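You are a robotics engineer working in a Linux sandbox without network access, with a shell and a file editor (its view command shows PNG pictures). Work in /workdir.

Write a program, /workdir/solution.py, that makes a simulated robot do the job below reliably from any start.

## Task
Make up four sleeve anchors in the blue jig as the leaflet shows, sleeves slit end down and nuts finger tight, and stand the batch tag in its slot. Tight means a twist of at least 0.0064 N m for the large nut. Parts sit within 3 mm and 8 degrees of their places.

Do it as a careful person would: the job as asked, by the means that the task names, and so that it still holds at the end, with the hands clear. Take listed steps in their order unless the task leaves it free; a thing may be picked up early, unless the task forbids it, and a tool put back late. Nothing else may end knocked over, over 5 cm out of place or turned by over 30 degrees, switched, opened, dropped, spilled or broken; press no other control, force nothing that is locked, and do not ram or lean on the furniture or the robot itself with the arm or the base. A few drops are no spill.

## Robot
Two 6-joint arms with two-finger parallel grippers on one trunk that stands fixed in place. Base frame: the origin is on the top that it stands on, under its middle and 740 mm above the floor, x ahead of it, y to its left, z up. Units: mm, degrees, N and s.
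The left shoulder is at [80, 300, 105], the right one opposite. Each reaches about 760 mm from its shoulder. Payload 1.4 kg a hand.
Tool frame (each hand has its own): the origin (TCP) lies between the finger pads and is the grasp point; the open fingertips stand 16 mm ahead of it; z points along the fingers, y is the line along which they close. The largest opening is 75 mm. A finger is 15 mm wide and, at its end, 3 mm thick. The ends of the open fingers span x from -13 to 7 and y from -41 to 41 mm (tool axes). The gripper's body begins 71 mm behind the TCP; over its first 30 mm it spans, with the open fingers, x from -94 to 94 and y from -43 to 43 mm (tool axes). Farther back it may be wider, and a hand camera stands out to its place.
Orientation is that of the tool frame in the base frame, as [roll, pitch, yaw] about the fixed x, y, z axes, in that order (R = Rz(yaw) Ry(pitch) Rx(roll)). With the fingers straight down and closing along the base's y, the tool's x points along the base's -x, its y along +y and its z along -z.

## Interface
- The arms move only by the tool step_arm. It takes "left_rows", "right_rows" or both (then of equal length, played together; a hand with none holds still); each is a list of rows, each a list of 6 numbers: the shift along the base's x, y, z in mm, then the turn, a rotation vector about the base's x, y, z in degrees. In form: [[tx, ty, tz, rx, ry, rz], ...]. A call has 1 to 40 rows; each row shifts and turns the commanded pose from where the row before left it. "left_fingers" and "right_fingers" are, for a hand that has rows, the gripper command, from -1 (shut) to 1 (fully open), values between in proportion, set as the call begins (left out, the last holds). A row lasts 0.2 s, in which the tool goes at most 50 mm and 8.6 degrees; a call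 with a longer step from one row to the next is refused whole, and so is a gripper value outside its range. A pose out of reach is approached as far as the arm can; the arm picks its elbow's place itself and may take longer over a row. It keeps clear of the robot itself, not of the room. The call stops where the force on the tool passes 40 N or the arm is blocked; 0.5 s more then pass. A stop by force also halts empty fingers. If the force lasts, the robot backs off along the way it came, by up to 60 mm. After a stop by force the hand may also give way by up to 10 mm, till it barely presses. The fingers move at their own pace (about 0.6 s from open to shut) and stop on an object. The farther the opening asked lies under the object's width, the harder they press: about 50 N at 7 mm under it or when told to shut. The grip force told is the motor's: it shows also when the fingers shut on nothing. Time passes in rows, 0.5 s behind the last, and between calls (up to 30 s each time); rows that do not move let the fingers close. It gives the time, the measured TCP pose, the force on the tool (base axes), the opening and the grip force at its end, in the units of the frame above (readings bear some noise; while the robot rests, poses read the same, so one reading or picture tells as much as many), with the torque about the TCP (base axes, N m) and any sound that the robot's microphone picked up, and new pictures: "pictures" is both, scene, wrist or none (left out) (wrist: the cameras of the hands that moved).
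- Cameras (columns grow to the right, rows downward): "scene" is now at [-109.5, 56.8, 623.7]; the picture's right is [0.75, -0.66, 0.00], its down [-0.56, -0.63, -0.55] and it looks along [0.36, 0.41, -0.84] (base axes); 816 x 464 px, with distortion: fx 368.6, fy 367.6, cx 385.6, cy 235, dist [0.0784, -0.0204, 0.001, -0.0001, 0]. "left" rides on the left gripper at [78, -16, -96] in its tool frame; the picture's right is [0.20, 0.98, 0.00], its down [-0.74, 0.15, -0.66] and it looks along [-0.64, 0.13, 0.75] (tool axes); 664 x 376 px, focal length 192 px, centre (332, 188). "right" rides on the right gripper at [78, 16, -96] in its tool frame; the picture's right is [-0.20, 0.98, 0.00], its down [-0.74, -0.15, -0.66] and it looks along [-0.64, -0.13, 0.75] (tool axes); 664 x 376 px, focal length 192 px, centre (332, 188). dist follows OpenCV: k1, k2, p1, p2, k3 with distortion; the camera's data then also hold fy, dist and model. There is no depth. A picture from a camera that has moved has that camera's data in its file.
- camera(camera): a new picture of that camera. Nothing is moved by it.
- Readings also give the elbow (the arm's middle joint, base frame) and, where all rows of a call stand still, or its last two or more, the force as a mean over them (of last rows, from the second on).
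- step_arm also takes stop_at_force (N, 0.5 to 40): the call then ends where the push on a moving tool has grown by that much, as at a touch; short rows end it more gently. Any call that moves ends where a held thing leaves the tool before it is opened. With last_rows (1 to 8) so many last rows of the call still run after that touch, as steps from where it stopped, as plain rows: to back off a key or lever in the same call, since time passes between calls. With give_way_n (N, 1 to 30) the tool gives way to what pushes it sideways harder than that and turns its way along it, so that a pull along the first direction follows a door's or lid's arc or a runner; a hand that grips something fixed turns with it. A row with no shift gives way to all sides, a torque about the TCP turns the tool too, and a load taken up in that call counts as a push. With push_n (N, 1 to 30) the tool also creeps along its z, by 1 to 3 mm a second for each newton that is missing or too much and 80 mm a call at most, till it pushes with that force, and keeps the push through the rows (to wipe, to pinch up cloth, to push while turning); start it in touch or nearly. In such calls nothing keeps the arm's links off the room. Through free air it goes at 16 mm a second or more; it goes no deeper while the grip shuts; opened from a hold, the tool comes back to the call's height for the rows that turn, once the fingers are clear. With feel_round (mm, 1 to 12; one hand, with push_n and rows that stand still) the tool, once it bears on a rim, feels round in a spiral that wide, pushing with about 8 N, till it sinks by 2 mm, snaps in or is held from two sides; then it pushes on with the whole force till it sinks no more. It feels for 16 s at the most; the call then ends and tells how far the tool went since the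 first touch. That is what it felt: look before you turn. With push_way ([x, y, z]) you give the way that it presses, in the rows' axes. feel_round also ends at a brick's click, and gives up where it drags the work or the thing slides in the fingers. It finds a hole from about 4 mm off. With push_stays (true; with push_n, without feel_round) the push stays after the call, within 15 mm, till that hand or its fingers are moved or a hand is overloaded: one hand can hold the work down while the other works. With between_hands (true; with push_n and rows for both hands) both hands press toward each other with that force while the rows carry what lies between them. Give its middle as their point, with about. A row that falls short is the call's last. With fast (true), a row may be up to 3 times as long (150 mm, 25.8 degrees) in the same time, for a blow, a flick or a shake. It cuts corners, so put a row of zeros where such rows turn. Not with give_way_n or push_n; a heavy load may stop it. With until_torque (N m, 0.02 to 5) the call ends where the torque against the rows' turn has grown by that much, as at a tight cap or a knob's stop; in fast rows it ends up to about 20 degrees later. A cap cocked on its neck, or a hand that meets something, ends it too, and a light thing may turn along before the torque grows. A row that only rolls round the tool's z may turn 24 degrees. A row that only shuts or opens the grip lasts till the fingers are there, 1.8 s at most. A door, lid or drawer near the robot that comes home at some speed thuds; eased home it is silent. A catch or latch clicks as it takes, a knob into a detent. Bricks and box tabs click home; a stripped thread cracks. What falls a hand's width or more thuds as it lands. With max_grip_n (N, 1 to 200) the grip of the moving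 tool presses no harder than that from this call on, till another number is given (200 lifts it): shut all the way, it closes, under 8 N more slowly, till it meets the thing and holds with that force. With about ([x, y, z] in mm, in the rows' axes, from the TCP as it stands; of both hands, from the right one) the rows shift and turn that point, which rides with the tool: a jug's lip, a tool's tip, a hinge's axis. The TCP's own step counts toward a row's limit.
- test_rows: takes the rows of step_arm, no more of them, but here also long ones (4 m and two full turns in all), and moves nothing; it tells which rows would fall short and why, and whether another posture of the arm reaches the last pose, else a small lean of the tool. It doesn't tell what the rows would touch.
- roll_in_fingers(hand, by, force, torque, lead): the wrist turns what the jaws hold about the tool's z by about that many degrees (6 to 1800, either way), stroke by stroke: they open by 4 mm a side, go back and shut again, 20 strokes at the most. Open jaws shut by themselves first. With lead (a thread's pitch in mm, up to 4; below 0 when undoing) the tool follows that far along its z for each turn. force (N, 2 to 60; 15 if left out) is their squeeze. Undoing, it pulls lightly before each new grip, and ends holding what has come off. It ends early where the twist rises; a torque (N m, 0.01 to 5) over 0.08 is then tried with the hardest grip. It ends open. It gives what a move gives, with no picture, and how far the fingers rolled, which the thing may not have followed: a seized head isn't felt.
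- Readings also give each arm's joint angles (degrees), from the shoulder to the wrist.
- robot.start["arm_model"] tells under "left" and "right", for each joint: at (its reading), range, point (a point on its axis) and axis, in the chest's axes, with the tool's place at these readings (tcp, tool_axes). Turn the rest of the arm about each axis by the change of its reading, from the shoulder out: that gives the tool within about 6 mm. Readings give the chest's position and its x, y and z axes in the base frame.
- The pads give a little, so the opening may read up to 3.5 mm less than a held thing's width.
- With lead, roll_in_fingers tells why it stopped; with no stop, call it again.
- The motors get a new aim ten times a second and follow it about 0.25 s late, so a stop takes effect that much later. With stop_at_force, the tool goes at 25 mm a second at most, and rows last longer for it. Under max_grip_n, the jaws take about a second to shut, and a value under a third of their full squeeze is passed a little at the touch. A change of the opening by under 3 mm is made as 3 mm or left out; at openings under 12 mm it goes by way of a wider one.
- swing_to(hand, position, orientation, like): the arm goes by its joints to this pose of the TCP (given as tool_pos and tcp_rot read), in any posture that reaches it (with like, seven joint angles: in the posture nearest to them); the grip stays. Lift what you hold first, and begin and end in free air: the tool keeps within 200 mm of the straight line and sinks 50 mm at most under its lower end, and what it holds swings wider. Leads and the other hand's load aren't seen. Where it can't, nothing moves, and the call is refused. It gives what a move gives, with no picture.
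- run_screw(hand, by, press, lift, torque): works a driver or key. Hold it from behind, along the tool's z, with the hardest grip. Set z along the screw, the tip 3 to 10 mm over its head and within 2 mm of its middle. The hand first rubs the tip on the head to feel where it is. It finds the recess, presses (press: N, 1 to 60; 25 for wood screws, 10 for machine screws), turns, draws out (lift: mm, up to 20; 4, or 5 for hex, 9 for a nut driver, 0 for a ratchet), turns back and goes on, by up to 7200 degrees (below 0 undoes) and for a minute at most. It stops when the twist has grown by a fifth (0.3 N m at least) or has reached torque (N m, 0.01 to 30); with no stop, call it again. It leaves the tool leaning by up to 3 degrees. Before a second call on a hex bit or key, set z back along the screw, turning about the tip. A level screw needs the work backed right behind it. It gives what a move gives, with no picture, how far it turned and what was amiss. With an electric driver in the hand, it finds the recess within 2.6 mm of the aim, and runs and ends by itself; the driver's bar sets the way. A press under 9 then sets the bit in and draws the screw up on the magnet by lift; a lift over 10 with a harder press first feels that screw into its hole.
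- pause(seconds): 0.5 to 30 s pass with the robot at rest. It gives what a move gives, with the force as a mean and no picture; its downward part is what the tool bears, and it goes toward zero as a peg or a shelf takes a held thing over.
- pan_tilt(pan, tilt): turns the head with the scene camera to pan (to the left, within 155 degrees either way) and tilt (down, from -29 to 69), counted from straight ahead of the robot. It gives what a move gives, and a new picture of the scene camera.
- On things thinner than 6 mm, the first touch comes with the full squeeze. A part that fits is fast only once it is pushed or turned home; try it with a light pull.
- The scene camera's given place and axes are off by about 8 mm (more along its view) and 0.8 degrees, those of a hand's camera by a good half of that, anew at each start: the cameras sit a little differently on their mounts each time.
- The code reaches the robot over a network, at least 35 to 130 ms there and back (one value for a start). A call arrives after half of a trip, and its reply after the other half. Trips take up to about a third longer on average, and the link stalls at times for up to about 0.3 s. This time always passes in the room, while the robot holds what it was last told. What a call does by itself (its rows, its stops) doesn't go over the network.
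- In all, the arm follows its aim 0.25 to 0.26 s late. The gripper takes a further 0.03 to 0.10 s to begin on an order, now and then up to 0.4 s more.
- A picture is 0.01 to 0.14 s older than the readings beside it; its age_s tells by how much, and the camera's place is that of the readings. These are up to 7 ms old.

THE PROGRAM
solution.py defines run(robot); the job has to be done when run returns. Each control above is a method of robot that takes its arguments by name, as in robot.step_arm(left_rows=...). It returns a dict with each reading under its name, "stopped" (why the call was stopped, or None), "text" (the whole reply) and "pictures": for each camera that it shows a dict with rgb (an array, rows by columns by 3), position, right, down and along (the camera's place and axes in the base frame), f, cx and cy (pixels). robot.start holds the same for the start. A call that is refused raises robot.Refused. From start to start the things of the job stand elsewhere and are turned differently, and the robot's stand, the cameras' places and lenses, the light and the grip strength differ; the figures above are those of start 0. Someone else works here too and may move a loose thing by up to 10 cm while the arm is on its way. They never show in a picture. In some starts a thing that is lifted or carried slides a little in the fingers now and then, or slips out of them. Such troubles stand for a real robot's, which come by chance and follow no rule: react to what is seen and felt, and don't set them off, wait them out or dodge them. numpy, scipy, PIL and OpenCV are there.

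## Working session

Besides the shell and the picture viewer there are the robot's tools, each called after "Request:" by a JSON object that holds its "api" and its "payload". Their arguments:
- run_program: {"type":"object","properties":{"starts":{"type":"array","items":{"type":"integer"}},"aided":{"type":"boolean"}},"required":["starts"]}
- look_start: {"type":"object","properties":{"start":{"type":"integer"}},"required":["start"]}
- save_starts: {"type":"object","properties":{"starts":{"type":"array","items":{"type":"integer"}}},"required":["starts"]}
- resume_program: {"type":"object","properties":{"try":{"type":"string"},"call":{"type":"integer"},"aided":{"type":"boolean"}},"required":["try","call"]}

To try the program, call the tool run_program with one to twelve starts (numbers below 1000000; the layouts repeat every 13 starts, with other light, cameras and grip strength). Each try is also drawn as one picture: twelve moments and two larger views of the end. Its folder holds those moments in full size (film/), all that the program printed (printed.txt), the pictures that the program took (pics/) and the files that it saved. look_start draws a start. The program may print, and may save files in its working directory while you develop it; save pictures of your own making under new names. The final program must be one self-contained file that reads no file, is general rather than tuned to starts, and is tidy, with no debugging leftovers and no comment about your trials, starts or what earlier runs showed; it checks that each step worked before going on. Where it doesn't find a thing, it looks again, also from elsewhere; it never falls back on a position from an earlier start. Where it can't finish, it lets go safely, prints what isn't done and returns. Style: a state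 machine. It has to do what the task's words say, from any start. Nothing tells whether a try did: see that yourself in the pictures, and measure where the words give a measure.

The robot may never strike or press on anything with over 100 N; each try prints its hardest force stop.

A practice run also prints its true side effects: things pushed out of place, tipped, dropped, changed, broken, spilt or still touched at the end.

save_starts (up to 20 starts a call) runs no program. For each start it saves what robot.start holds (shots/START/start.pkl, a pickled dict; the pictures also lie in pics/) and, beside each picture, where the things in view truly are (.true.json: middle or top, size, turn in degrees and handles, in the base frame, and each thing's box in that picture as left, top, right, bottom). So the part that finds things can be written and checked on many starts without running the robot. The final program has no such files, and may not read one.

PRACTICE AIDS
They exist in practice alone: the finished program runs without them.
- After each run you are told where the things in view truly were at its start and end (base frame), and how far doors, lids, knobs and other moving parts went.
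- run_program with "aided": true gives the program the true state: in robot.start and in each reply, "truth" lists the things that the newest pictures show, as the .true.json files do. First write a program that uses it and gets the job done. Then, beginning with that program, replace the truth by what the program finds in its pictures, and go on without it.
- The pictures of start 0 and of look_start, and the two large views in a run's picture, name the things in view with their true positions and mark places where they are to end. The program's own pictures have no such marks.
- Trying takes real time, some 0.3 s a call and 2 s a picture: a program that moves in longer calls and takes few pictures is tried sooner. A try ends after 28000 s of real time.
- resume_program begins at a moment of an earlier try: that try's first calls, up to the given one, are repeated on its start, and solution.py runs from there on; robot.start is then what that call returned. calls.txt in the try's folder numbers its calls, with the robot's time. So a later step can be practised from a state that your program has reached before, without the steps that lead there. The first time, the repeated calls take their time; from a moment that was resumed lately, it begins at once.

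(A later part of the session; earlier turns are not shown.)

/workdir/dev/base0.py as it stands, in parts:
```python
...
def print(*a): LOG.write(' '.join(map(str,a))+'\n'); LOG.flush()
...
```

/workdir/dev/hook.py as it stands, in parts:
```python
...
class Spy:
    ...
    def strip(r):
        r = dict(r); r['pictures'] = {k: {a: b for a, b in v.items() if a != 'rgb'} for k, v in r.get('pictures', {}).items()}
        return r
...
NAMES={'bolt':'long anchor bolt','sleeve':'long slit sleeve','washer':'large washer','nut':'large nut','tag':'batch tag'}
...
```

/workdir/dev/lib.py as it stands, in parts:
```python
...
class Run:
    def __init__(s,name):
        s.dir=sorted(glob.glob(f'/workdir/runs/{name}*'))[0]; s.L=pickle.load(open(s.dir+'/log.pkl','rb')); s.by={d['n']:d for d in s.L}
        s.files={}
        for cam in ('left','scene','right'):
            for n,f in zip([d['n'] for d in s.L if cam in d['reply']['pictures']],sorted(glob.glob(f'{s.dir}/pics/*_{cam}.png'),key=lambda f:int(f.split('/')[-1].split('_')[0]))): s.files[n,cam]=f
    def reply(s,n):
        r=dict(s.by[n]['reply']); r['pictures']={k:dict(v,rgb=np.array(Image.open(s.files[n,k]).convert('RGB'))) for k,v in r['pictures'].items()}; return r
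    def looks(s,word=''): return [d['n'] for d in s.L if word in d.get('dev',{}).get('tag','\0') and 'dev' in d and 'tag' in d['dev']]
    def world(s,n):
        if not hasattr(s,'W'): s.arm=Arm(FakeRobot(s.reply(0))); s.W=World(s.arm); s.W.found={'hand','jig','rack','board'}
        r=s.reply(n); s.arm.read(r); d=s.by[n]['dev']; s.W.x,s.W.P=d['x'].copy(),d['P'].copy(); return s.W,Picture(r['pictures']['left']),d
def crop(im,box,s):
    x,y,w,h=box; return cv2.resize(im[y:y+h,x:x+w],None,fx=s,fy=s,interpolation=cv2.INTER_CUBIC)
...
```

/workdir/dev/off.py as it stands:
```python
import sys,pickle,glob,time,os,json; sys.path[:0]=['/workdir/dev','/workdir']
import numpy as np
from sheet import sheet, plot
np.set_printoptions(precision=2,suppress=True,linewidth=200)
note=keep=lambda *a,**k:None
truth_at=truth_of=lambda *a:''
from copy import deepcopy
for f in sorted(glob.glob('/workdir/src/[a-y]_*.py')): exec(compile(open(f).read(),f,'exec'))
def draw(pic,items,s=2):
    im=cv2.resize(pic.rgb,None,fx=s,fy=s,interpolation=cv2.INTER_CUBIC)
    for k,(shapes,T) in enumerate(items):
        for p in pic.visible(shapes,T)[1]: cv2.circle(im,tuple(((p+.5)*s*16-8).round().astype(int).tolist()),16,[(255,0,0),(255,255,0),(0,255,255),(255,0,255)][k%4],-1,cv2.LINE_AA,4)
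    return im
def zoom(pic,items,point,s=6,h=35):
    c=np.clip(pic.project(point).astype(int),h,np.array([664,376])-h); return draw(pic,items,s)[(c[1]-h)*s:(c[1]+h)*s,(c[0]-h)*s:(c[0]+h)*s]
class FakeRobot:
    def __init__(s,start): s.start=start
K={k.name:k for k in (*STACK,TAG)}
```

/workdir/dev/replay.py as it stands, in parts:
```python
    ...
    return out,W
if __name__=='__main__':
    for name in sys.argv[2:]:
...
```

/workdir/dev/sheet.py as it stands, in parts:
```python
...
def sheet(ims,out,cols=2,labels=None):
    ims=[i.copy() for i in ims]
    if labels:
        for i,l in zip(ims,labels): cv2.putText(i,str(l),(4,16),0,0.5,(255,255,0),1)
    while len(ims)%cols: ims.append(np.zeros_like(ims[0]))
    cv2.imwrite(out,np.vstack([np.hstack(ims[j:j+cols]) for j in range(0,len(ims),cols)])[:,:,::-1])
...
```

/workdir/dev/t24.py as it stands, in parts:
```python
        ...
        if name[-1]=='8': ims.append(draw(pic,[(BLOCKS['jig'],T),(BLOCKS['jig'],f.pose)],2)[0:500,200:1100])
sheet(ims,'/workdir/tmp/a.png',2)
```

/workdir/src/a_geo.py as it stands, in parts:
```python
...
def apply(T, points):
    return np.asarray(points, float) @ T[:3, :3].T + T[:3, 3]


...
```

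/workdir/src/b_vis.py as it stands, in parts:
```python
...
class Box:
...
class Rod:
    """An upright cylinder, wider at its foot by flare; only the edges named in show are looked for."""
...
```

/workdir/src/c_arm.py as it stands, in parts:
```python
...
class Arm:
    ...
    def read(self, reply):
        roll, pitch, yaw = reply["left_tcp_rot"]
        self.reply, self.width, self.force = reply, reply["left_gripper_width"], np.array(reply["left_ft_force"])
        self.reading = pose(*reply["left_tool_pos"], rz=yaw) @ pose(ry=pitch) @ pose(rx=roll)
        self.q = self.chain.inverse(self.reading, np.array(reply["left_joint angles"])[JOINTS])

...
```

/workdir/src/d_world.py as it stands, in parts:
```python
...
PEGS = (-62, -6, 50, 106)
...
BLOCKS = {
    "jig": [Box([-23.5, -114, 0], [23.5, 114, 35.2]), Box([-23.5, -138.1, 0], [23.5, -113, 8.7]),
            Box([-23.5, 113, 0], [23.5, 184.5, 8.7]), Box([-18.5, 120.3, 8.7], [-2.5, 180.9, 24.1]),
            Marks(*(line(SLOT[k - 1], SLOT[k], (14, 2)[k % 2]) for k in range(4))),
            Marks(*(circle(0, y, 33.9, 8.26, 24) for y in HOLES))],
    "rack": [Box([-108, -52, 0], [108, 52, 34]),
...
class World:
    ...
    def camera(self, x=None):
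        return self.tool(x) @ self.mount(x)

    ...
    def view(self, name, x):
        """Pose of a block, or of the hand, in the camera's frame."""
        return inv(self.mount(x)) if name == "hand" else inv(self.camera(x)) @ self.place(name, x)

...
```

Request:
{"api": "run_program", "payload": {"starts": [26,28,32,35,37,38], "aided": true}}

```text
start 26: the program ran to its end; ended at 245 s after 128 calls; force stops 0; side effects: batch bolt is still touched; picture: runs/022_start26/film.png
truly, at the start (base frame, mm): long anchor bolt middle [305.0, 93.0, 58.0], turned 114.0 degrees; long slit sleeve middle [329.0, 38.0, 46.0], turned 124.0 degrees; large washer middle [297.0, 581.0, 24.0], turned 92.0 degrees; long anchor bolt middle [254.0, 70.0, 58.0], turned 114.0 degrees; long slit sleeve middle [278.0, 15.0, 46.0], turned 89.0 degrees; large washer middle [241.0, 578.0, 24.0], turned 92.0 degrees; long anchor bolt middle [203.0, 47.0, 58.0], turned 114.0 degrees; long slit sleeve middle [227.0, -8.0, 46.0], turned 149.0 degrees; large washer middle [185.0, 576.0, 24.0], turned 92.0 degrees; long anchor bolt middle [151.0, 24.0, 58.0], turned 114.0 degrees; long slit sleeve middle [176.0, -31.0, 46.0], turned 114.0 degrees; large washer middle [129.0, 574.0, 24.0], turned 92.0 degrees; batch tag middle [70.0, 599.0, 42.0], turned 92.0 degrees; large nut middle [295.0, 637.0, 19.0], turned 92.0 degrees; large nut middle [239.0, 634.0, 19.0], turned 105.0 degrees; large nut middle [183.0, 632.0, 19.0], turned 118.0 degrees
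truly, at the end (base frame, mm): long anchor bolt middle [305.0, 93.0, 58.0], turned 114.0 degrees; long slit sleeve middle [329.0, 38.0, 46.0], turned 124.0 degrees; long anchor bolt middle [254.0, 70.0, 58.0], turned 114.0 degrees; long slit sleeve middle [278.0, 15.0, 46.0], turned 89.0 degrees; long anchor bolt middle [212.0, 24.0, 70.0], turned 99.0 degrees; long slit sleeve middle [227.0, -8.0, 46.0], turned 149.0 degrees; large washer middle [216.0, 395.0, 35.0], turned 54.0 degrees; long anchor bolt middle [71.0, 639.0, 167.0], turned -81.0 degrees; long slit sleeve middle [176.0, -31.0, 46.0], turned 114.0 degrees; large washer middle [119.0, 573.0, 24.0], turned 91.0 degrees; batch tag middle [239.0, 517.0, 5.0], turned 90.0 degrees; large nut middle [143.0, 604.0, 19.0], turned 131.0 degrees; red box middle [215.0, -280.0, 21.0], turned -176.0 degrees; counter tray right front ear middle [307.0, -474.0, 2.0], turned to 0.0 degrees (shut 90.0, open 0.0); counter tray right inner wall middle [215.0, -406.0, 2.0], turned to 0.0 degrees (shut 90.0, open 0.0); nut and washer holder middle [186.0, 602.0, 14.0], turned 93.0 degrees
truly, parts that move: counter tray right front ear turns from 90 (shut) to 0 (open) degrees: 0 at the start, 0 to 0 on the way, 0 at the end; counter tray right inner wall turns from 90 (shut) to 0 (open) degrees: 0 at the start, 0 to 0 on the way, 0 at the end

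start 28: the program ran to its end; ended at 279 s after 149 calls; force stops 0; side effects: none; picture: runs/022_start28/film.png
truly, at the start (base frame, mm): long anchor bolt middle [280.0, -20.0, 58.0], turned 51.0 degrees; long slit sleeve middle [242.0, -67.0, 46.0], turned 61.0 degrees; large washer middle [352.0, 611.0, 24.0], turned 91.0 degrees; long anchor bolt middle [236.0, 15.0, 58.0], turned 51.0 degrees; long slit sleeve middle [198.0, -32.0, 46.0], turned 26.0 degrees; large washer middle [296.0, 610.0, 24.0], turned 91.0 degrees; long anchor bolt middle [192.0, 50.0, 58.0], turned 51.0 degrees; long slit sleeve middle [155.0, 3.0, 46.0], turned 86.0 degrees; large washer middle [240.0, 609.0, 24.0], turned 91.0 degrees; long anchor bolt middle [148.0, 85.0, 58.0], turned 51.0 degrees; long slit sleeve middle [111.0, 38.0, 46.0], turned 51.0 degrees; large washer middle [184.0, 608.0, 24.0], turned 91.0 degrees; batch tag middle [125.0, 635.0, 42.0], turned 91.0 degrees; large nut middle [351.0, 667.0, 19.0], turned 91.0 degrees; large nut middle [295.0, 666.0, 19.0], turned 104.0 degrees; large nut middle [239.0, 665.0, 19.0], turned 117.0 degrees
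truly, at the end (base frame, mm): long anchor bolt middle [280.0, -20.0, 58.0], turned 51.0 degrees; long slit sleeve middle [242.0, -67.0, 46.0], turned 61.0 degrees; long anchor bolt middle [236.0, 15.0, 58.0], turned 51.0 degrees; long slit sleeve middle [199.0, -32.0, 46.0], turned 26.0 degrees; long anchor bolt middle [288.0, 464.0, 7.0], turned 109.0 degrees; long slit sleeve middle [170.0, -111.0, 8.0], turned -3.0 degrees; large washer middle [216.0, 339.0, 35.0], turned 63.0 degrees; long anchor bolt middle [147.0, 93.0, 59.0], turned 62.0 degrees; long slit sleeve middle [135.0, -76.0, 8.0], turned 6.0 degrees; large nut middle [239.0, 664.0, 19.0], turned 127.0 degrees; large nut middle [182.0, 661.0, 19.0], turned 130.0 degrees; red box middle [215.0, -280.0, 21.0], turned -176.0 degrees; counter tray right front ear middle [307.0, -474.0, 2.0], turned to 0.0 degrees (shut 90.0, open 0.0); counter tray right inner wall middle [215.0, -406.0, 2.0], turned to 0.0 degrees (shut 90.0, open 0.0); counter tray right outer wall middle [215.0, -470.0, 2.0], turned to 0.0 degrees (shut 90.0, open 0.0); nut and washer holder middle [245.0, 637.0, 14.0], turned 91.0 degrees
truly, parts that move: counter tray right front ear turns from 90 (shut) to 0 (open) degrees: 0 at the start, 0 to 0 on the way, 0 at the end; counter tray right inner wall turns from 90 (shut) to 0 (open) degrees: 0 at the start, 0 to 0 on the way, 0 at the end; counter tray right outer wall turns from 90 (shut) to 0 (open) degrees: 0 at the start, 0 to 0 on the way, 0 at the end

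start 32: the program ran to its end; ended at 287 s after 150 calls; force stops 0; side effects: none; picture: runs/022_start32/film.png
truly, at the start (base frame, mm): long anchor bolt middle [287.0, -99.0, 58.0], turned 72.0 degrees; long slit sleeve middle [269.0, -157.0, 46.0], turned 82.0 degrees; long anchor bolt middle [234.0, -82.0, 58.0], turned 72.0 degrees; long slit sleeve middle [215.0, -139.0, 46.0], turned 47.0 degrees; large washer middle [195.0, 447.0, 24.0], turned 85.0 degrees; long anchor bolt middle [180.0, -65.0, 58.0], turned 72.0 degrees; long slit sleeve middle [162.0, -122.0, 46.0], turned 107.0 degrees; large washer middle [140.0, 453.0, 24.0], turned 85.0 degrees; long anchor bolt middle [127.0, -48.0, 58.0], turned 72.0 degrees; long slit sleeve middle [109.0, -105.0, 46.0], turned 72.0 degrees; large washer middle [84.0, 458.0, 24.0], turned 85.0 degrees; batch tag middle [29.0, 491.0, 42.0], turned 85.0 degrees; large nut middle [256.0, 498.0, 19.0], turned 85.0 degrees; large nut middle [201.0, 503.0, 19.0], turned 98.0 degrees; large nut middle [145.0, 508.0, 19.0], turned 111.0 degrees; large nut middle [89.0, 514.0, 19.0], turned 124.0 degrees
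truly, at the end (base frame, mm): long anchor bolt middle [287.0, -99.0, 58.0], turned 72.0 degrees; long slit sleeve middle [269.0, -157.0, 46.0], turned 82.0 degrees; large washer middle [250.0, 442.0, 24.0], turned 85.0 degrees; long anchor bolt middle [234.0, -82.0, 58.0], turned 72.0 degrees; long slit sleeve middle [215.0, -139.0, 46.0], turned 47.0 degrees; large washer middle [194.0, 448.0, 24.0], turned 85.0 degrees; long anchor bolt middle [181.0, -65.0, 58.0], turned 92.0 degrees; long slit sleeve middle [162.0, -122.0, 46.0], turned 110.0 degrees; long anchor bolt middle [127.0, -47.0, 58.0], turned 63.0 degrees; long slit sleeve middle [109.0, -105.0, 46.0], turned 80.0 degrees; large nut middle [255.0, 498.0, 19.0], turned 85.0 degrees; large nut middle [88.0, 513.0, 19.0], turned 124.0 degrees; red box middle [215.0, -380.0, 21.0], turned -176.0 degrees; nut and washer holder middle [147.0, 480.0, 14.0], turned 85.0 degrees; drilled bolt holder middle [198.0, -102.0, 17.0], turned 72.0 degrees; counter tray right inner wall middle [215.0, -506.0, 2.0], turned to 0.0 degrees (shut 90.0, open 0.0)
truly, parts that move: counter tray right inner wall turns from 90 (shut) to 0 (open) degrees: 0 at the start, 0 to 0 on the way, 0 at the end

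start 35: the program ran to its end; ended at 251 s after 132 calls; force stops 0; side effects: none; picture: runs/022_start35/film.png
truly, at the start (base frame, mm): long anchor bolt middle [315.0, 175.0, 58.0], turned 125.0 degrees; long slit sleeve middle [349.0, 126.0, 46.0], turned 135.0 degrees; large washer middle [315.0, 630.0, 24.0], turned 122.0 degrees; long anchor bolt middle [269.0, 143.0, 58.0], turned 125.0 degrees; long slit sleeve middle [303.0, 94.0, 46.0], turned 100.0 degrees; large washer middle [268.0, 601.0, 24.0], turned 122.0 degrees; long anchor bolt middle [222.0, 112.0, 58.0], turned 125.0 degrees; long slit sleeve middle [256.0, 62.0, 46.0], turned 160.0 degrees; large washer middle [220.0, 571.0, 24.0], turned 122.0 degrees; long anchor bolt middle [176.0, 80.0, 58.0], turned 125.0 degrees; long slit sleeve middle [210.0, 30.0, 46.0], turned 125.0 degrees; large washer middle [172.0, 542.0, 24.0], turned 122.0 degrees; batch tag middle [108.0, 535.0, 42.0], turned 122.0 degrees; large nut middle [286.0, 678.0, 19.0], turned 122.0 degrees; large nut middle [238.0, 648.0, 19.0], turned 135.0 degrees; large nut middle [190.0, 619.0, 19.0], turned 148.0 degrees
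truly, at the end (base frame, mm): long anchor bolt middle [315.0, 175.0, 58.0], turned 125.0 degrees; long slit sleeve middle [349.0, 126.0, 46.0], turned 135.0 degrees; long anchor bolt middle [268.0, 143.0, 58.0], turned 125.0 degrees; long slit sleeve middle [302.0, 94.0, 46.0], turned 100.0 degrees; long anchor bolt middle [235.0, 94.0, 70.0], turned 112.0 degrees; large washer middle [217.0, 224.0, 35.0], turned 42.0 degrees; long anchor bolt middle [182.0, 60.0, 70.0], turned 138.0 degrees; long slit sleeve middle [210.0, 30.0, 46.0], turned 125.0 degrees; batch tag middle [202.0, 460.0, 42.0], turned 92.0 degrees; large nut middle [285.0, 677.0, 19.0], turned 122.0 degrees; large nut middle [121.0, 567.0, 19.0], turned 158.0 degrees; counter tray right front ear middle [307.0, -474.0, 2.0], turned to 0.0 degrees (shut 90.0, open 0.0); counter tray right inner wall middle [215.0, -406.0, 2.0], turned to 0.0 degrees (shut 90.0, open 0.0); counter tray right wall top middle [215.0, -438.0, 2.0], turned to 0.0 degrees (shut 90.0, open 0.0); nut and washer holder middle [209.0, 598.0, 14.0], turned 122.0 degrees; counter tray right outer wall middle [215.0, -470.0, 2.0], turned to 0.0 degrees (shut 90.0, open 0.0)
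truly, parts that move: counter tray right front ear turns from 90 (shut) to 0 (open) degrees: 0 at the start, 0 to 0 on the way, 0 at the end; counter tray right inner wall turns from 90 (shut) to 0 (open) degrees: 0 at the start, 0 to 0 on the way, 0 at the end; counter tray right wall top turns from 90 (shut) to 0 (open) degrees: 0 at the start, 0 to 0 on the way, 0 at the end; counter tray right outer wall turns from 90 (shut) to 0 (open) degrees: 0 at the start, 0 to 0 on the way, 0 at the end

start 37: the program ran to its end; ended at 264 s after 142 calls; force stops 0; side effects: none; picture: runs/022_start37/film.png
truly, at the start (base frame, mm): long anchor bolt middle [246.0, 115.0, 58.0], turned 118.0 degrees; long slit sleeve middle [275.0, 62.0, 46.0], turned 128.0 degrees; large washer middle [264.0, 586.0, 24.0], turned 72.0 degrees; long anchor bolt middle [197.0, 88.0, 58.0], turned 118.0 degrees; long slit sleeve middle [226.0, 35.0, 46.0], turned 93.0 degrees; large washer middle [210.0, 604.0, 24.0], turned 72.0 degrees; long anchor bolt middle [148.0, 62.0, 58.0], turned 118.0 degrees; long slit sleeve middle [176.0, 9.0, 46.0], turned 153.0 degrees; large washer middle [157.0, 621.0, 24.0], turned 72.0 degrees; long anchor bolt middle [99.0, 35.0, 58.0], turned 118.0 degrees; long slit sleeve middle [127.0, -18.0, 46.0], turned 118.0 degrees; large washer middle [104.0, 638.0, 24.0], turned 72.0 degrees; batch tag middle [57.0, 682.0, 42.0], turned 72.0 degrees; large nut middle [281.0, 640.0, 19.0], turned 72.0 degrees; large nut middle [227.0, 657.0, 19.0], turned 85.0 degrees; large nut middle [174.0, 674.0, 19.0], turned 98.0 degrees
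truly, at the end (base frame, mm): long anchor bolt middle [247.0, 115.0, 58.0], turned 118.0 degrees; long slit sleeve middle [275.0, 62.0, 46.0], turned 128.0 degrees; long anchor bolt middle [197.0, 89.0, 58.0], turned 111.0 degrees; long slit sleeve middle [226.0, 35.0, 46.0], turned 78.0 degrees; large washer middle [215.0, 220.0, 35.0], turned -5.0 degrees; long anchor bolt middle [119.0, 28.0, 40.0], turned 140.0 degrees; long slit sleeve middle [176.0, 9.0, 46.0], turned 153.0 degrees; large washer middle [156.0, 620.0, 24.0], turned 73.0 degrees; long anchor bolt middle [99.0, 35.0, 58.0], turned 118.0 degrees; long slit sleeve middle [127.0, -17.0, 46.0], turned 117.0 degrees; large washer middle [104.0, 638.0, 24.0], turned 72.0 degrees; large nut middle [164.0, 375.0, 5.0], turned 118.0 degrees; large nut middle [121.0, 691.0, 19.0], turned 111.0 degrees; counter tray right front ear middle [307.0, -474.0, 2.0], turned to 0.0 degrees (shut 90.0, open 0.0); counter tray right inner wall middle [215.0, -406.0, 2.0], turned to 0.0 degrees (shut 90.0, open 0.0); nut and washer holder middle [172.0, 646.0, 14.0], turned 72.0 degrees
truly, parts that move: counter tray right front ear turns from 90 (shut) to 0 (open) degrees: 0 at the start, 0 to 0 on the way, 0 at the end; counter tray right inner wall turns from 90 (shut) to 0 (open) degrees: 0 at the start, 0 to 0 on the way, 0 at the end

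start 38: the program ran to its end; ended at 308 s after 155 calls; force stops 0; side effects: none; picture: runs/022_start38/film.png
truly, at the start (base frame, mm): long anchor bolt middle [349.0, 44.0, 58.0], turned 106.0 degrees; long slit sleeve middle [366.0, -14.0, 46.0], turned 116.0 degrees; large washer middle [325.0, 533.0, 24.0], turned 113.0 degrees; long anchor bolt middle [296.0, 28.0, 58.0], turned 106.0 degrees; long slit sleeve middle [312.0, -29.0, 46.0], turned 81.0 degrees; large washer middle [274.0, 511.0, 24.0], turned 113.0 degrees; long anchor bolt middle [242.0, 13.0, 58.0], turned 106.0 degrees; long slit sleeve middle [258.0, -45.0, 46.0], turned 141.0 degrees; large washer middle [222.0, 489.0, 24.0], turned 113.0 degrees; long anchor bolt middle [188.0, -2.0, 58.0], turned 106.0 degrees; long slit sleeve middle [204.0, -60.0, 46.0], turned 106.0 degrees; large washer middle [171.0, 467.0, 24.0], turned 113.0 degrees; batch tag middle [106.0, 470.0, 42.0], turned 113.0 degrees; large nut middle [303.0, 584.0, 19.0], turned 113.0 degrees; large nut middle [252.0, 562.0, 19.0], turned 126.0 degrees; large nut middle [200.0, 540.0, 19.0], turned 139.0 degrees
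truly, at the end (base frame, mm): long anchor bolt middle [349.0, 44.0, 58.0], turned 106.0 degrees; long slit sleeve middle [366.0, -14.0, 46.0], turned 116.0 degrees; large washer middle [325.0, 533.0, 24.0], turned 113.0 degrees; long anchor bolt middle [296.0, 28.0, 58.0], turned 106.0 degrees; long slit sleeve middle [312.0, -29.0, 46.0], turned 81.0 degrees; large washer middle [274.0, 511.0, 24.0], turned 113.0 degrees; long anchor bolt middle [241.0, 14.0, 58.0], turned 97.0 degrees; long slit sleeve middle [258.0, -45.0, 46.0], turned 153.0 degrees; large washer middle [310.0, 197.0, 1.0], turned 43.0 degrees; long anchor bolt middle [158.0, 238.0, 25.0], turned -104.0 degrees; long slit sleeve middle [221.0, -105.0, 27.0], turned -46.0 degrees; large washer middle [215.0, 125.0, 35.0], turned 13.0 degrees; batch tag middle [51.0, 589.0, 25.0], turned 23.0 degrees; large nut middle [221.0, 113.0, 41.0], turned 65.0 degrees; red box middle [215.0, -380.0, 21.0], turned -176.0 degrees; nut and washer holder middle [216.0, 517.0, 14.0], turned 113.0 degrees
```

```bash
cd /workdir; python3 - <<'P'
exec(open('/workdir/dev/lib.py').read())
for s in (26,28,32,35,37,38):
    R=Run(f'022_start{s}'); print('==',s); 
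    print('  ',' | '.join(l.strip() for l in open(R.dir+'/dev.txt') if l.startswith(('DROP','EXC','SKIP'))))
    seen={}
    for n in R.looks('grid'):
        for t in R.by[n]['reply'].get('truth',[]):
            if t['name'] in NAMES.values() if 'NAMES' in globals() else any(w in t['name'] for w in ('anchor bolt','slit sleeve','large','batch tag')): seen[t['name'].split()[-1],tuple(t['centre'])]=(t['yaw'],t['tilt'])
    print('  ',[(k[0],*map(int,k[1]),*map(int,v)) for k,v in sorted(seen.items()) if v[1]>3 or k[0] in('nut','washer','tag')])
P
```

```text
== 26
   SKIP | DROP washer lift [117.06 570.76 101.42] | DROP tag way [191.98 538.98  67.94] | SKIP | DROP washer jig [201.62 393.03 133.49] | EXC GiveUp('the sleeve is out of reach') | DROP bolt lift [188.66  48.41  94.24] | EXC Stopped("stopped in row 5 (left hand): the force on the tool changed by as much as was asked; the commanded pose now lies on the row's line, as far along as the tool got") | DROP bolt jig [198.19 392.81  60.37]
   [('bolt', 71, 639, 167, -81, 8), ('bolt', 72, 135, 93, 100, 17), ('bolt', 72, 464, 95, -80, 18), ('bolt', 74, 556, 132, -81, 4), ('bolt', 75, 46, 131, 99, 4), ('bolt', 76, -36, 166, 100, 8), ('bolt', 153, 445, 96, -110, 17), ('bolt', 155, 159, 96, 129, 18), ('bolt', 200, 524, 132, -111, 4), ('bolt', 202, 76, 135, 129, 4), ('bolt', 211, 223, 94, 159, 18), ('bolt', 211, 384, 94, -141, 18), ('bolt', 212, 24, 70, 99, 32), ('bolt', 240, 302, 97, -170, 18), ('bolt', 243, 599, 169, -111, 9), ('bolt', 245, 5, 170, 129, 9), ('bolt', 294, 430, 133, -141, 4), ('bolt', 295, 176, 130, 159, 4), ('bolt', 332, 302, 134, -171, 4), ('bolt', 367, 134, 166, 159, 8), ('bolt', 367, 471, 166, -141, 8), ('bolt', 414, 302, 167, -171, 9), ('nut', 180, 630, 19, 119, 0), ('nut', 236, 633, 19, 106, 0), ('nut',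 292, 636, 19, 93, 0), ('tag', 239, 517, 5, 90, 90), ('washer', 119, 573, 24, 91, 53), ('washer', 216, 395, 35, 54, 0), ('washer', 238, 577, 24, 93, 0), ('washer', 294, 580, 24, 93, 0)]
== 28
   DROP nut lift [172.56 666.58  78.13] | DROP washer lift [172.68 609.97  57.25] | DROP tag lift [115.32 636.4   72.09] | DROP nut lift [228.28 666.84  86.93] | DROP washer jig [208.03 340.16 133.87] | DROP sleeve lift [105.1   42.13  64.75] | DROP bolt lift [141.57  88.83 121.31] | DROP sleeve lift [149.46   7.86  87.43] | DROP bolt way [267.98 171.6  101.85]
   [('bolt', 147, 93, 59, 62, 11), ('bolt', 288, 464, 7, 109, 91), ('nut', 239, 664, 19, 127, 0), ('nut', 295, 666, 19, 104, 0), ('nut', 351, 667, 19, 91, 0), ('sleeve', 135, -76, 8, 6, 90), ('sleeve', 170, -111, 8, -3, 90), ('tag', 128, 493, 28, -87, 180), ('washer', 184, 609, 24, 94, 0), ('washer', 216, 339, 35, 63, 0), ('washer', 296, 610, 24, 91, 0), ('washer', 352, 611, 24, 91, 0)]
== 32
   DROP nut lift [ 90.91 516.9  108.97] | DROP washer lift [ 86.54 459.79  94.27] | DROP tag way [125.55 488.78  91.35] | DROP nut lift [147.79 511.44  96.45] | SKIP | DROP sleeve lift [ 115.79 -102.02   52.6 ] | DROP bolt lift [131.07 -43.04  51.2 ] | DROP sleeve lift [ 167.57 -118.85   57.09] | DROP bolt lift [184.97 -60.29  80.39]
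   [('nut', 88, 513, 19, 124, 0), ('nut', 145, 508, 19, 111, 0), ('nut', 200, 503, 19, 98, 0), ('nut', 255, 498, 19, 85, 0), ('tag', 160, 472, 24, 86, 106), ('washer', 97, 414, 1, 101, 0), ('washer', 155, 446, 20, 19, 24), ('washer', 194, 448, 24, 85, 0), ('washer', 250, 442, 24, 85, 0)]
== 35
   SKIP | DROP washer lift [168.48 537.62 109.17] | DROP tag jig [206.59 457.68  49.7 ] | SKIP | DROP washer jig [210.76 219.49 135.09] | EXC GiveUp('the sleeve is out of reach') | DROP bolt lift [216.79 108.12 109.85] | DROP sleeve lift [249.88  58.05  82.89] | DROP bolt lift [170.87  76.78  75.27]
   [('bolt', 182, 60, 70, 138, 26), ('bolt', 235, 94, 70, 112, 29), ('nut', 189, 619, 19, 148, 0), ('nut', 237, 648, 19, 135, 0), ('nut', 285, 677, 19, 122, 0), ('sleeve', 181, -237, 8, 77, 90), ('tag', 202, 460, 42, 92, 20), ('washer', 152, 536, 15, 137, 0), ('washer', 217, 224, 35, 42, 0), ('washer', 266, 600, 24, 122, 0), ('washer', 314, 630, 24, 122, 0)]
== 37
   DROP nut jig [213.68 396.16 132.52] | DROP washer lift [151.82 622.63  87.9 ] | DROP tag way [203.   570.84  59.91] | DROP nut lift [223.81 659.73  89.72] | DROP washer jig [211.86 227.21 132.12] | EXC GiveUp('the sleeve is out of reach') | DROP bolt lift [195.63  92.79 119.36] | DROP sleeve lift [224.3   38.77  57.21] | DROP bolt lift [147.55  66.44 108.17]
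   [('bolt', 119, 28, 40, 140, 90), ('nut', 164, 375, 5, 118, 0), ('nut', 228, 658, 19, 84, 0), ('nut', 281, 640, 19, 72, 0), ('tag', 201, 519, 28, 85, 0), ('washer', 104, 638, 24, 72, 0), ('washer', 156, 620, 24, 73, 0), ('washer', 215, 220, 35, -5, 0), ('washer', 264, 587, 24, 72, 0)]
== 38
   DROP nut lift [153.76 520.   111.25] | DROP washer jig [223.79 128.58 132.06] | DROP tag lift [113.05 469.61 104.62] | DROP nut jig [227.56 126.66 135.37] | DROP washer way [318.01 199.11 133.71] | DROP sleeve lift [212.3  -57.19  85.18] | DROP bolt jig [225.33 238.69  63.7 ] | DROP sleeve lift [268.35 -42.21 100.97] | DROP bolt lift [249.2   14.88  64.95]
   [('bolt', 158, 238, 25, -104, 114), ('nut', 123, 503, 19, 61, 180), ('nut', 221, 113, 41, 65, 11), ('nut', 252, 562, 19, 126, 0), ('nut', 303, 584, 19, 113, 0), ('sleeve', 221, -105, 27, -46, 122), ('tag', 51, 589, 25, 23, 90), ('washer', 215, 125, 35, 13, 0), ('washer', 274, 511, 24, 113, 0), ('washer', 310, 197, 1, 43, 0), ('washer', 325, 533, 24, 113, 0)]
```

View /workdir/runs/022_start26/film.png

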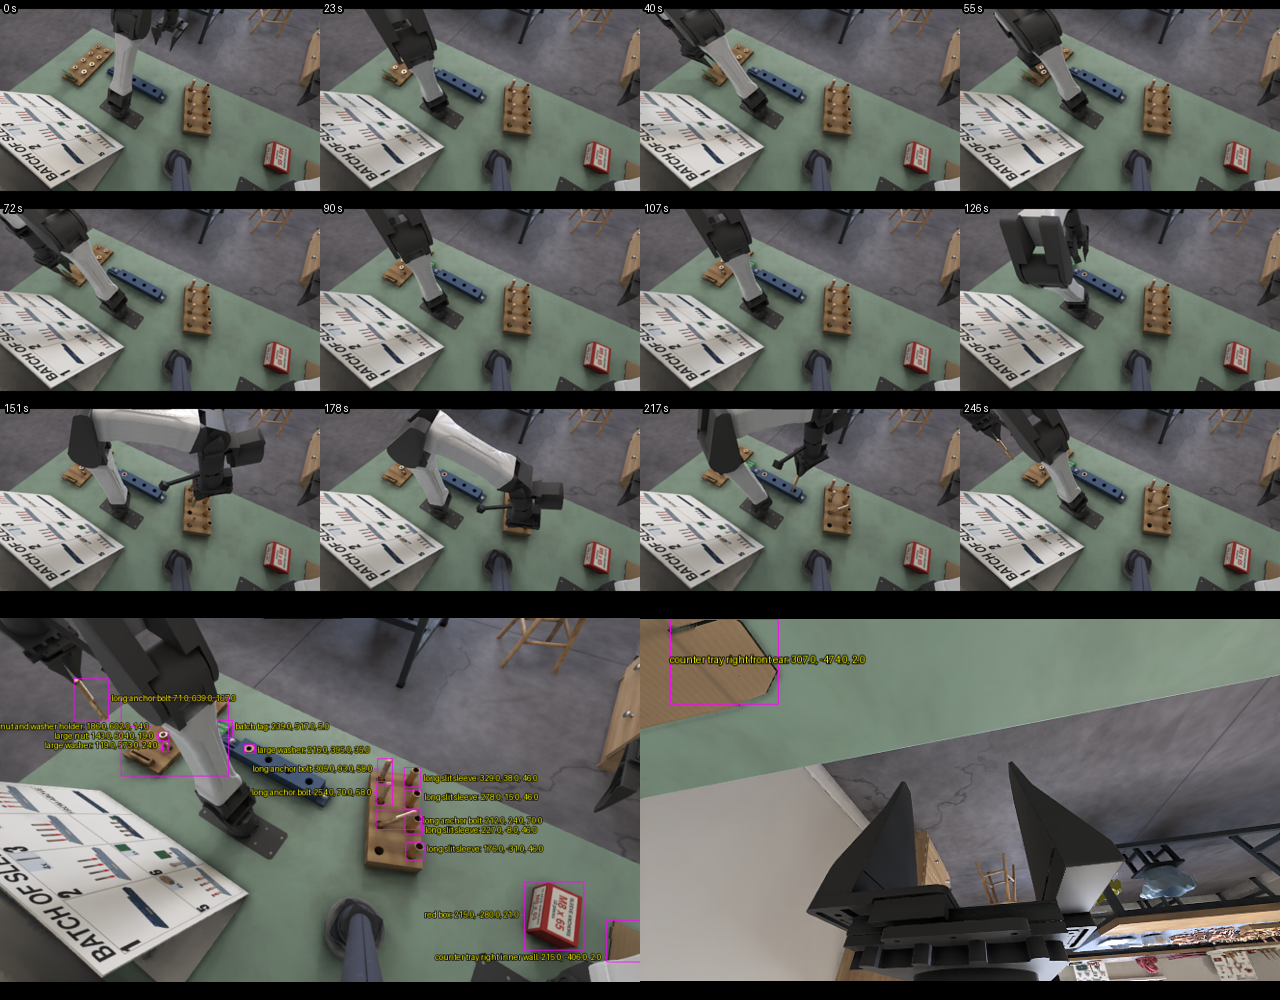

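```bash
cd /workdir; cat > dev/strays.py <<'E'
exec(open('/workdir/dev/lib.py').read())
STR=[(26,'bolt',(212,24,70)),(26,'washer',(119,573,24)),(26,'tag',(239,517,5)),(26,'nut',(143,604,19)),(28,'bolt',(147,93,59)),(28,'bolt',(288,464,7)),(28,'sleeve',(135,-76,8)),(28,'sleeve',(170,-111,8)),(28,'tag',(128,493,28)),(28,'washer',(216,339,35)),
(32,'tag',(160,472,24)),(32,'washer',(97,414,1)),(32,'washer',(155,446,20)),(35,'bolt',(182,60,70)),(35,'bolt',(235,94,70)),(35,'sleeve',(181,-237,8)),(35,'washer',(152,536,15)),(35,'nut',(121,567,19)),(37,'bolt',(119,28,40)),(37,'nut',(164,375,5)),(37,'tag',(201,519,28)),
(38,'bolt',(158,238,25)),(38,'nut',(123,503,19)),(38,'nut',(221,113,41)),(38,'sleeve',(221,-105,27)),(38,'tag',(51,589,25)),(38,'washer',(310,197,1))]
RUNS={s:Run(f'022_start{s}') for s in (26,28,32,35,37,38)}
def views(s,p):
    R=RUNS[s]; out=[]
    for n in R.looks('grid'):
        d=R.by[n]; 
        if not hasattr(R,'W'): R.world(n)
        R.arm.read(d['reply']); R.W.x=d['dev']['x']; c=apply(inv(R.W.camera()),p); uv=192*c[:2]/c[2]+[332,188]
        if c[2]>0 and 40<uv[0]<624 and 20<uv[1]<170: out.append((norm(c),n,uv))
    return sorted(out,key=lambda v:v[0])
if __name__=='__main__':
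    ims=[];lab=[]
    for s,k,p in STR:
        v=views(s,p)
        if not v: print('none',s,k); continue
        _,n,uv=v[0]; im=RUNS[s].reply(n)['pictures']['left']['rgb']; c=np.clip(uv.astype(int),45,[619,331]); ims.append(crop(im,(c[0]-45,c[1]-45,90,90),2.5)); lab.append(f'{s} {k} {len(v)}')
    sheet(ims,'/workdir/tmp/a.png',7,lab)
E
python3 dev/strays.py
```

```text
(no output)
```

View /workdir/tmp/a.png

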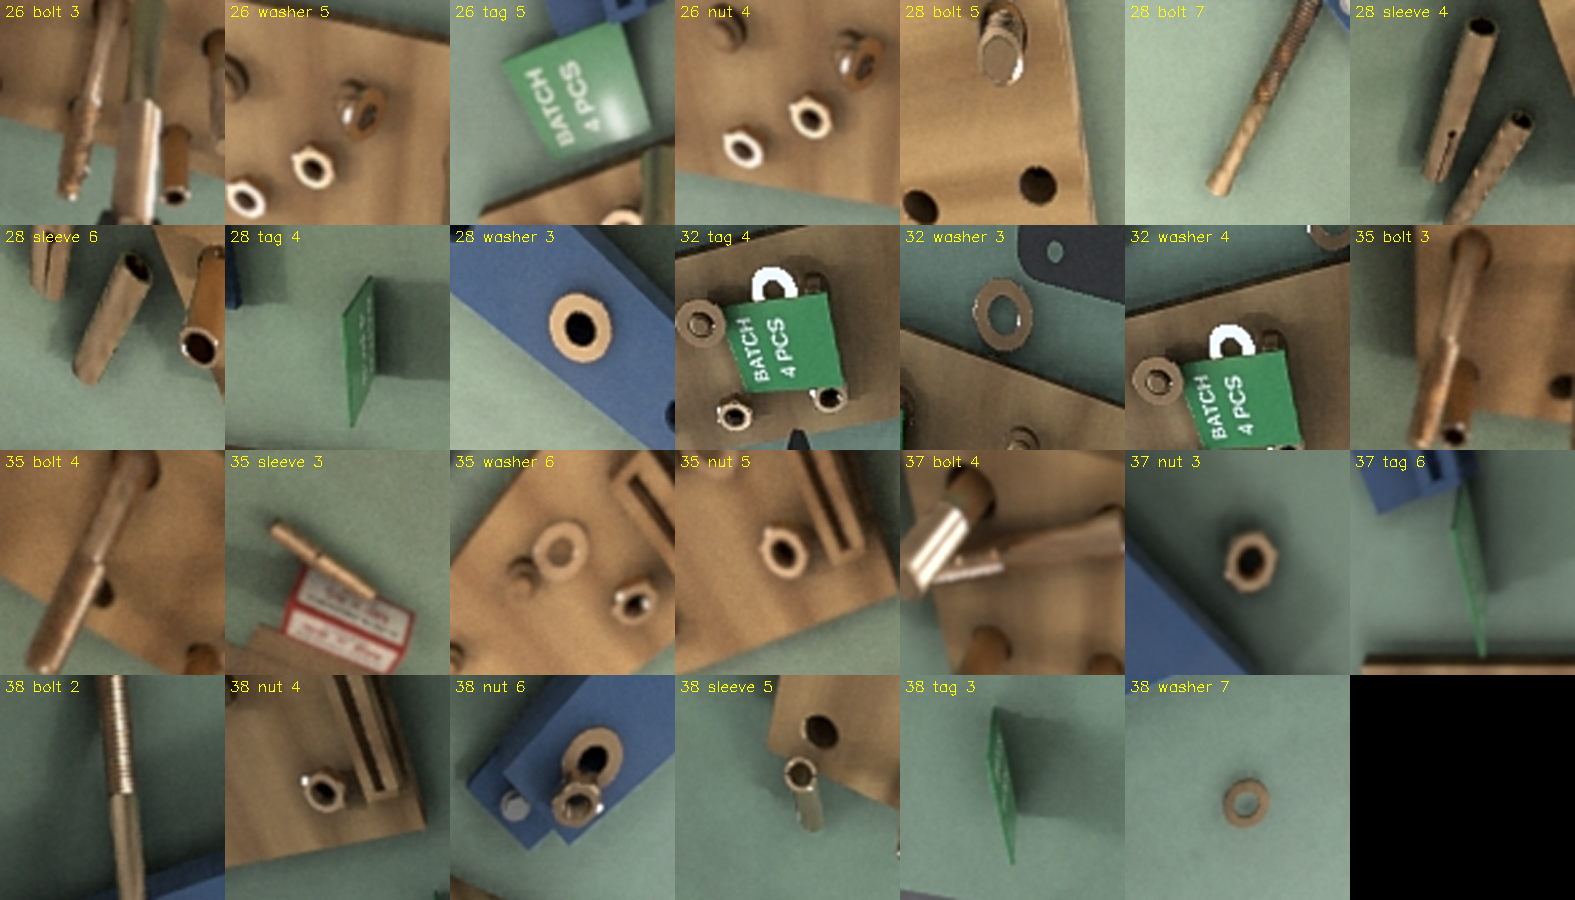

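```bash
cd /workdir; python3 - <<'P'
exec(open('/workdir/dev/lib.py').read())
R=Run('021_start24'); ims=[]
print([t for n in R.looks() for t in R.by[n]['reply'].get('truth',[]) if 'washer holder' in t['name']][:1])
ex=[Rod(u,-28,9,14,23,"top sides") for u in PEGS]+[Rod(u,-28,5,23,28,"top sides") for u in PEGS]+[Box([-126,-31,14],[-114,31,26])]
for n in (462,464):
    W,pic,d=R.world(n); ims.append(draw(pic,[(BLOCKS['board']+ex,W.view('board',W.x))],4)[0:800,1000:2100])
sheet(ims,'/workdir/tmp/a.png',1)
P
```

```text
[]
```

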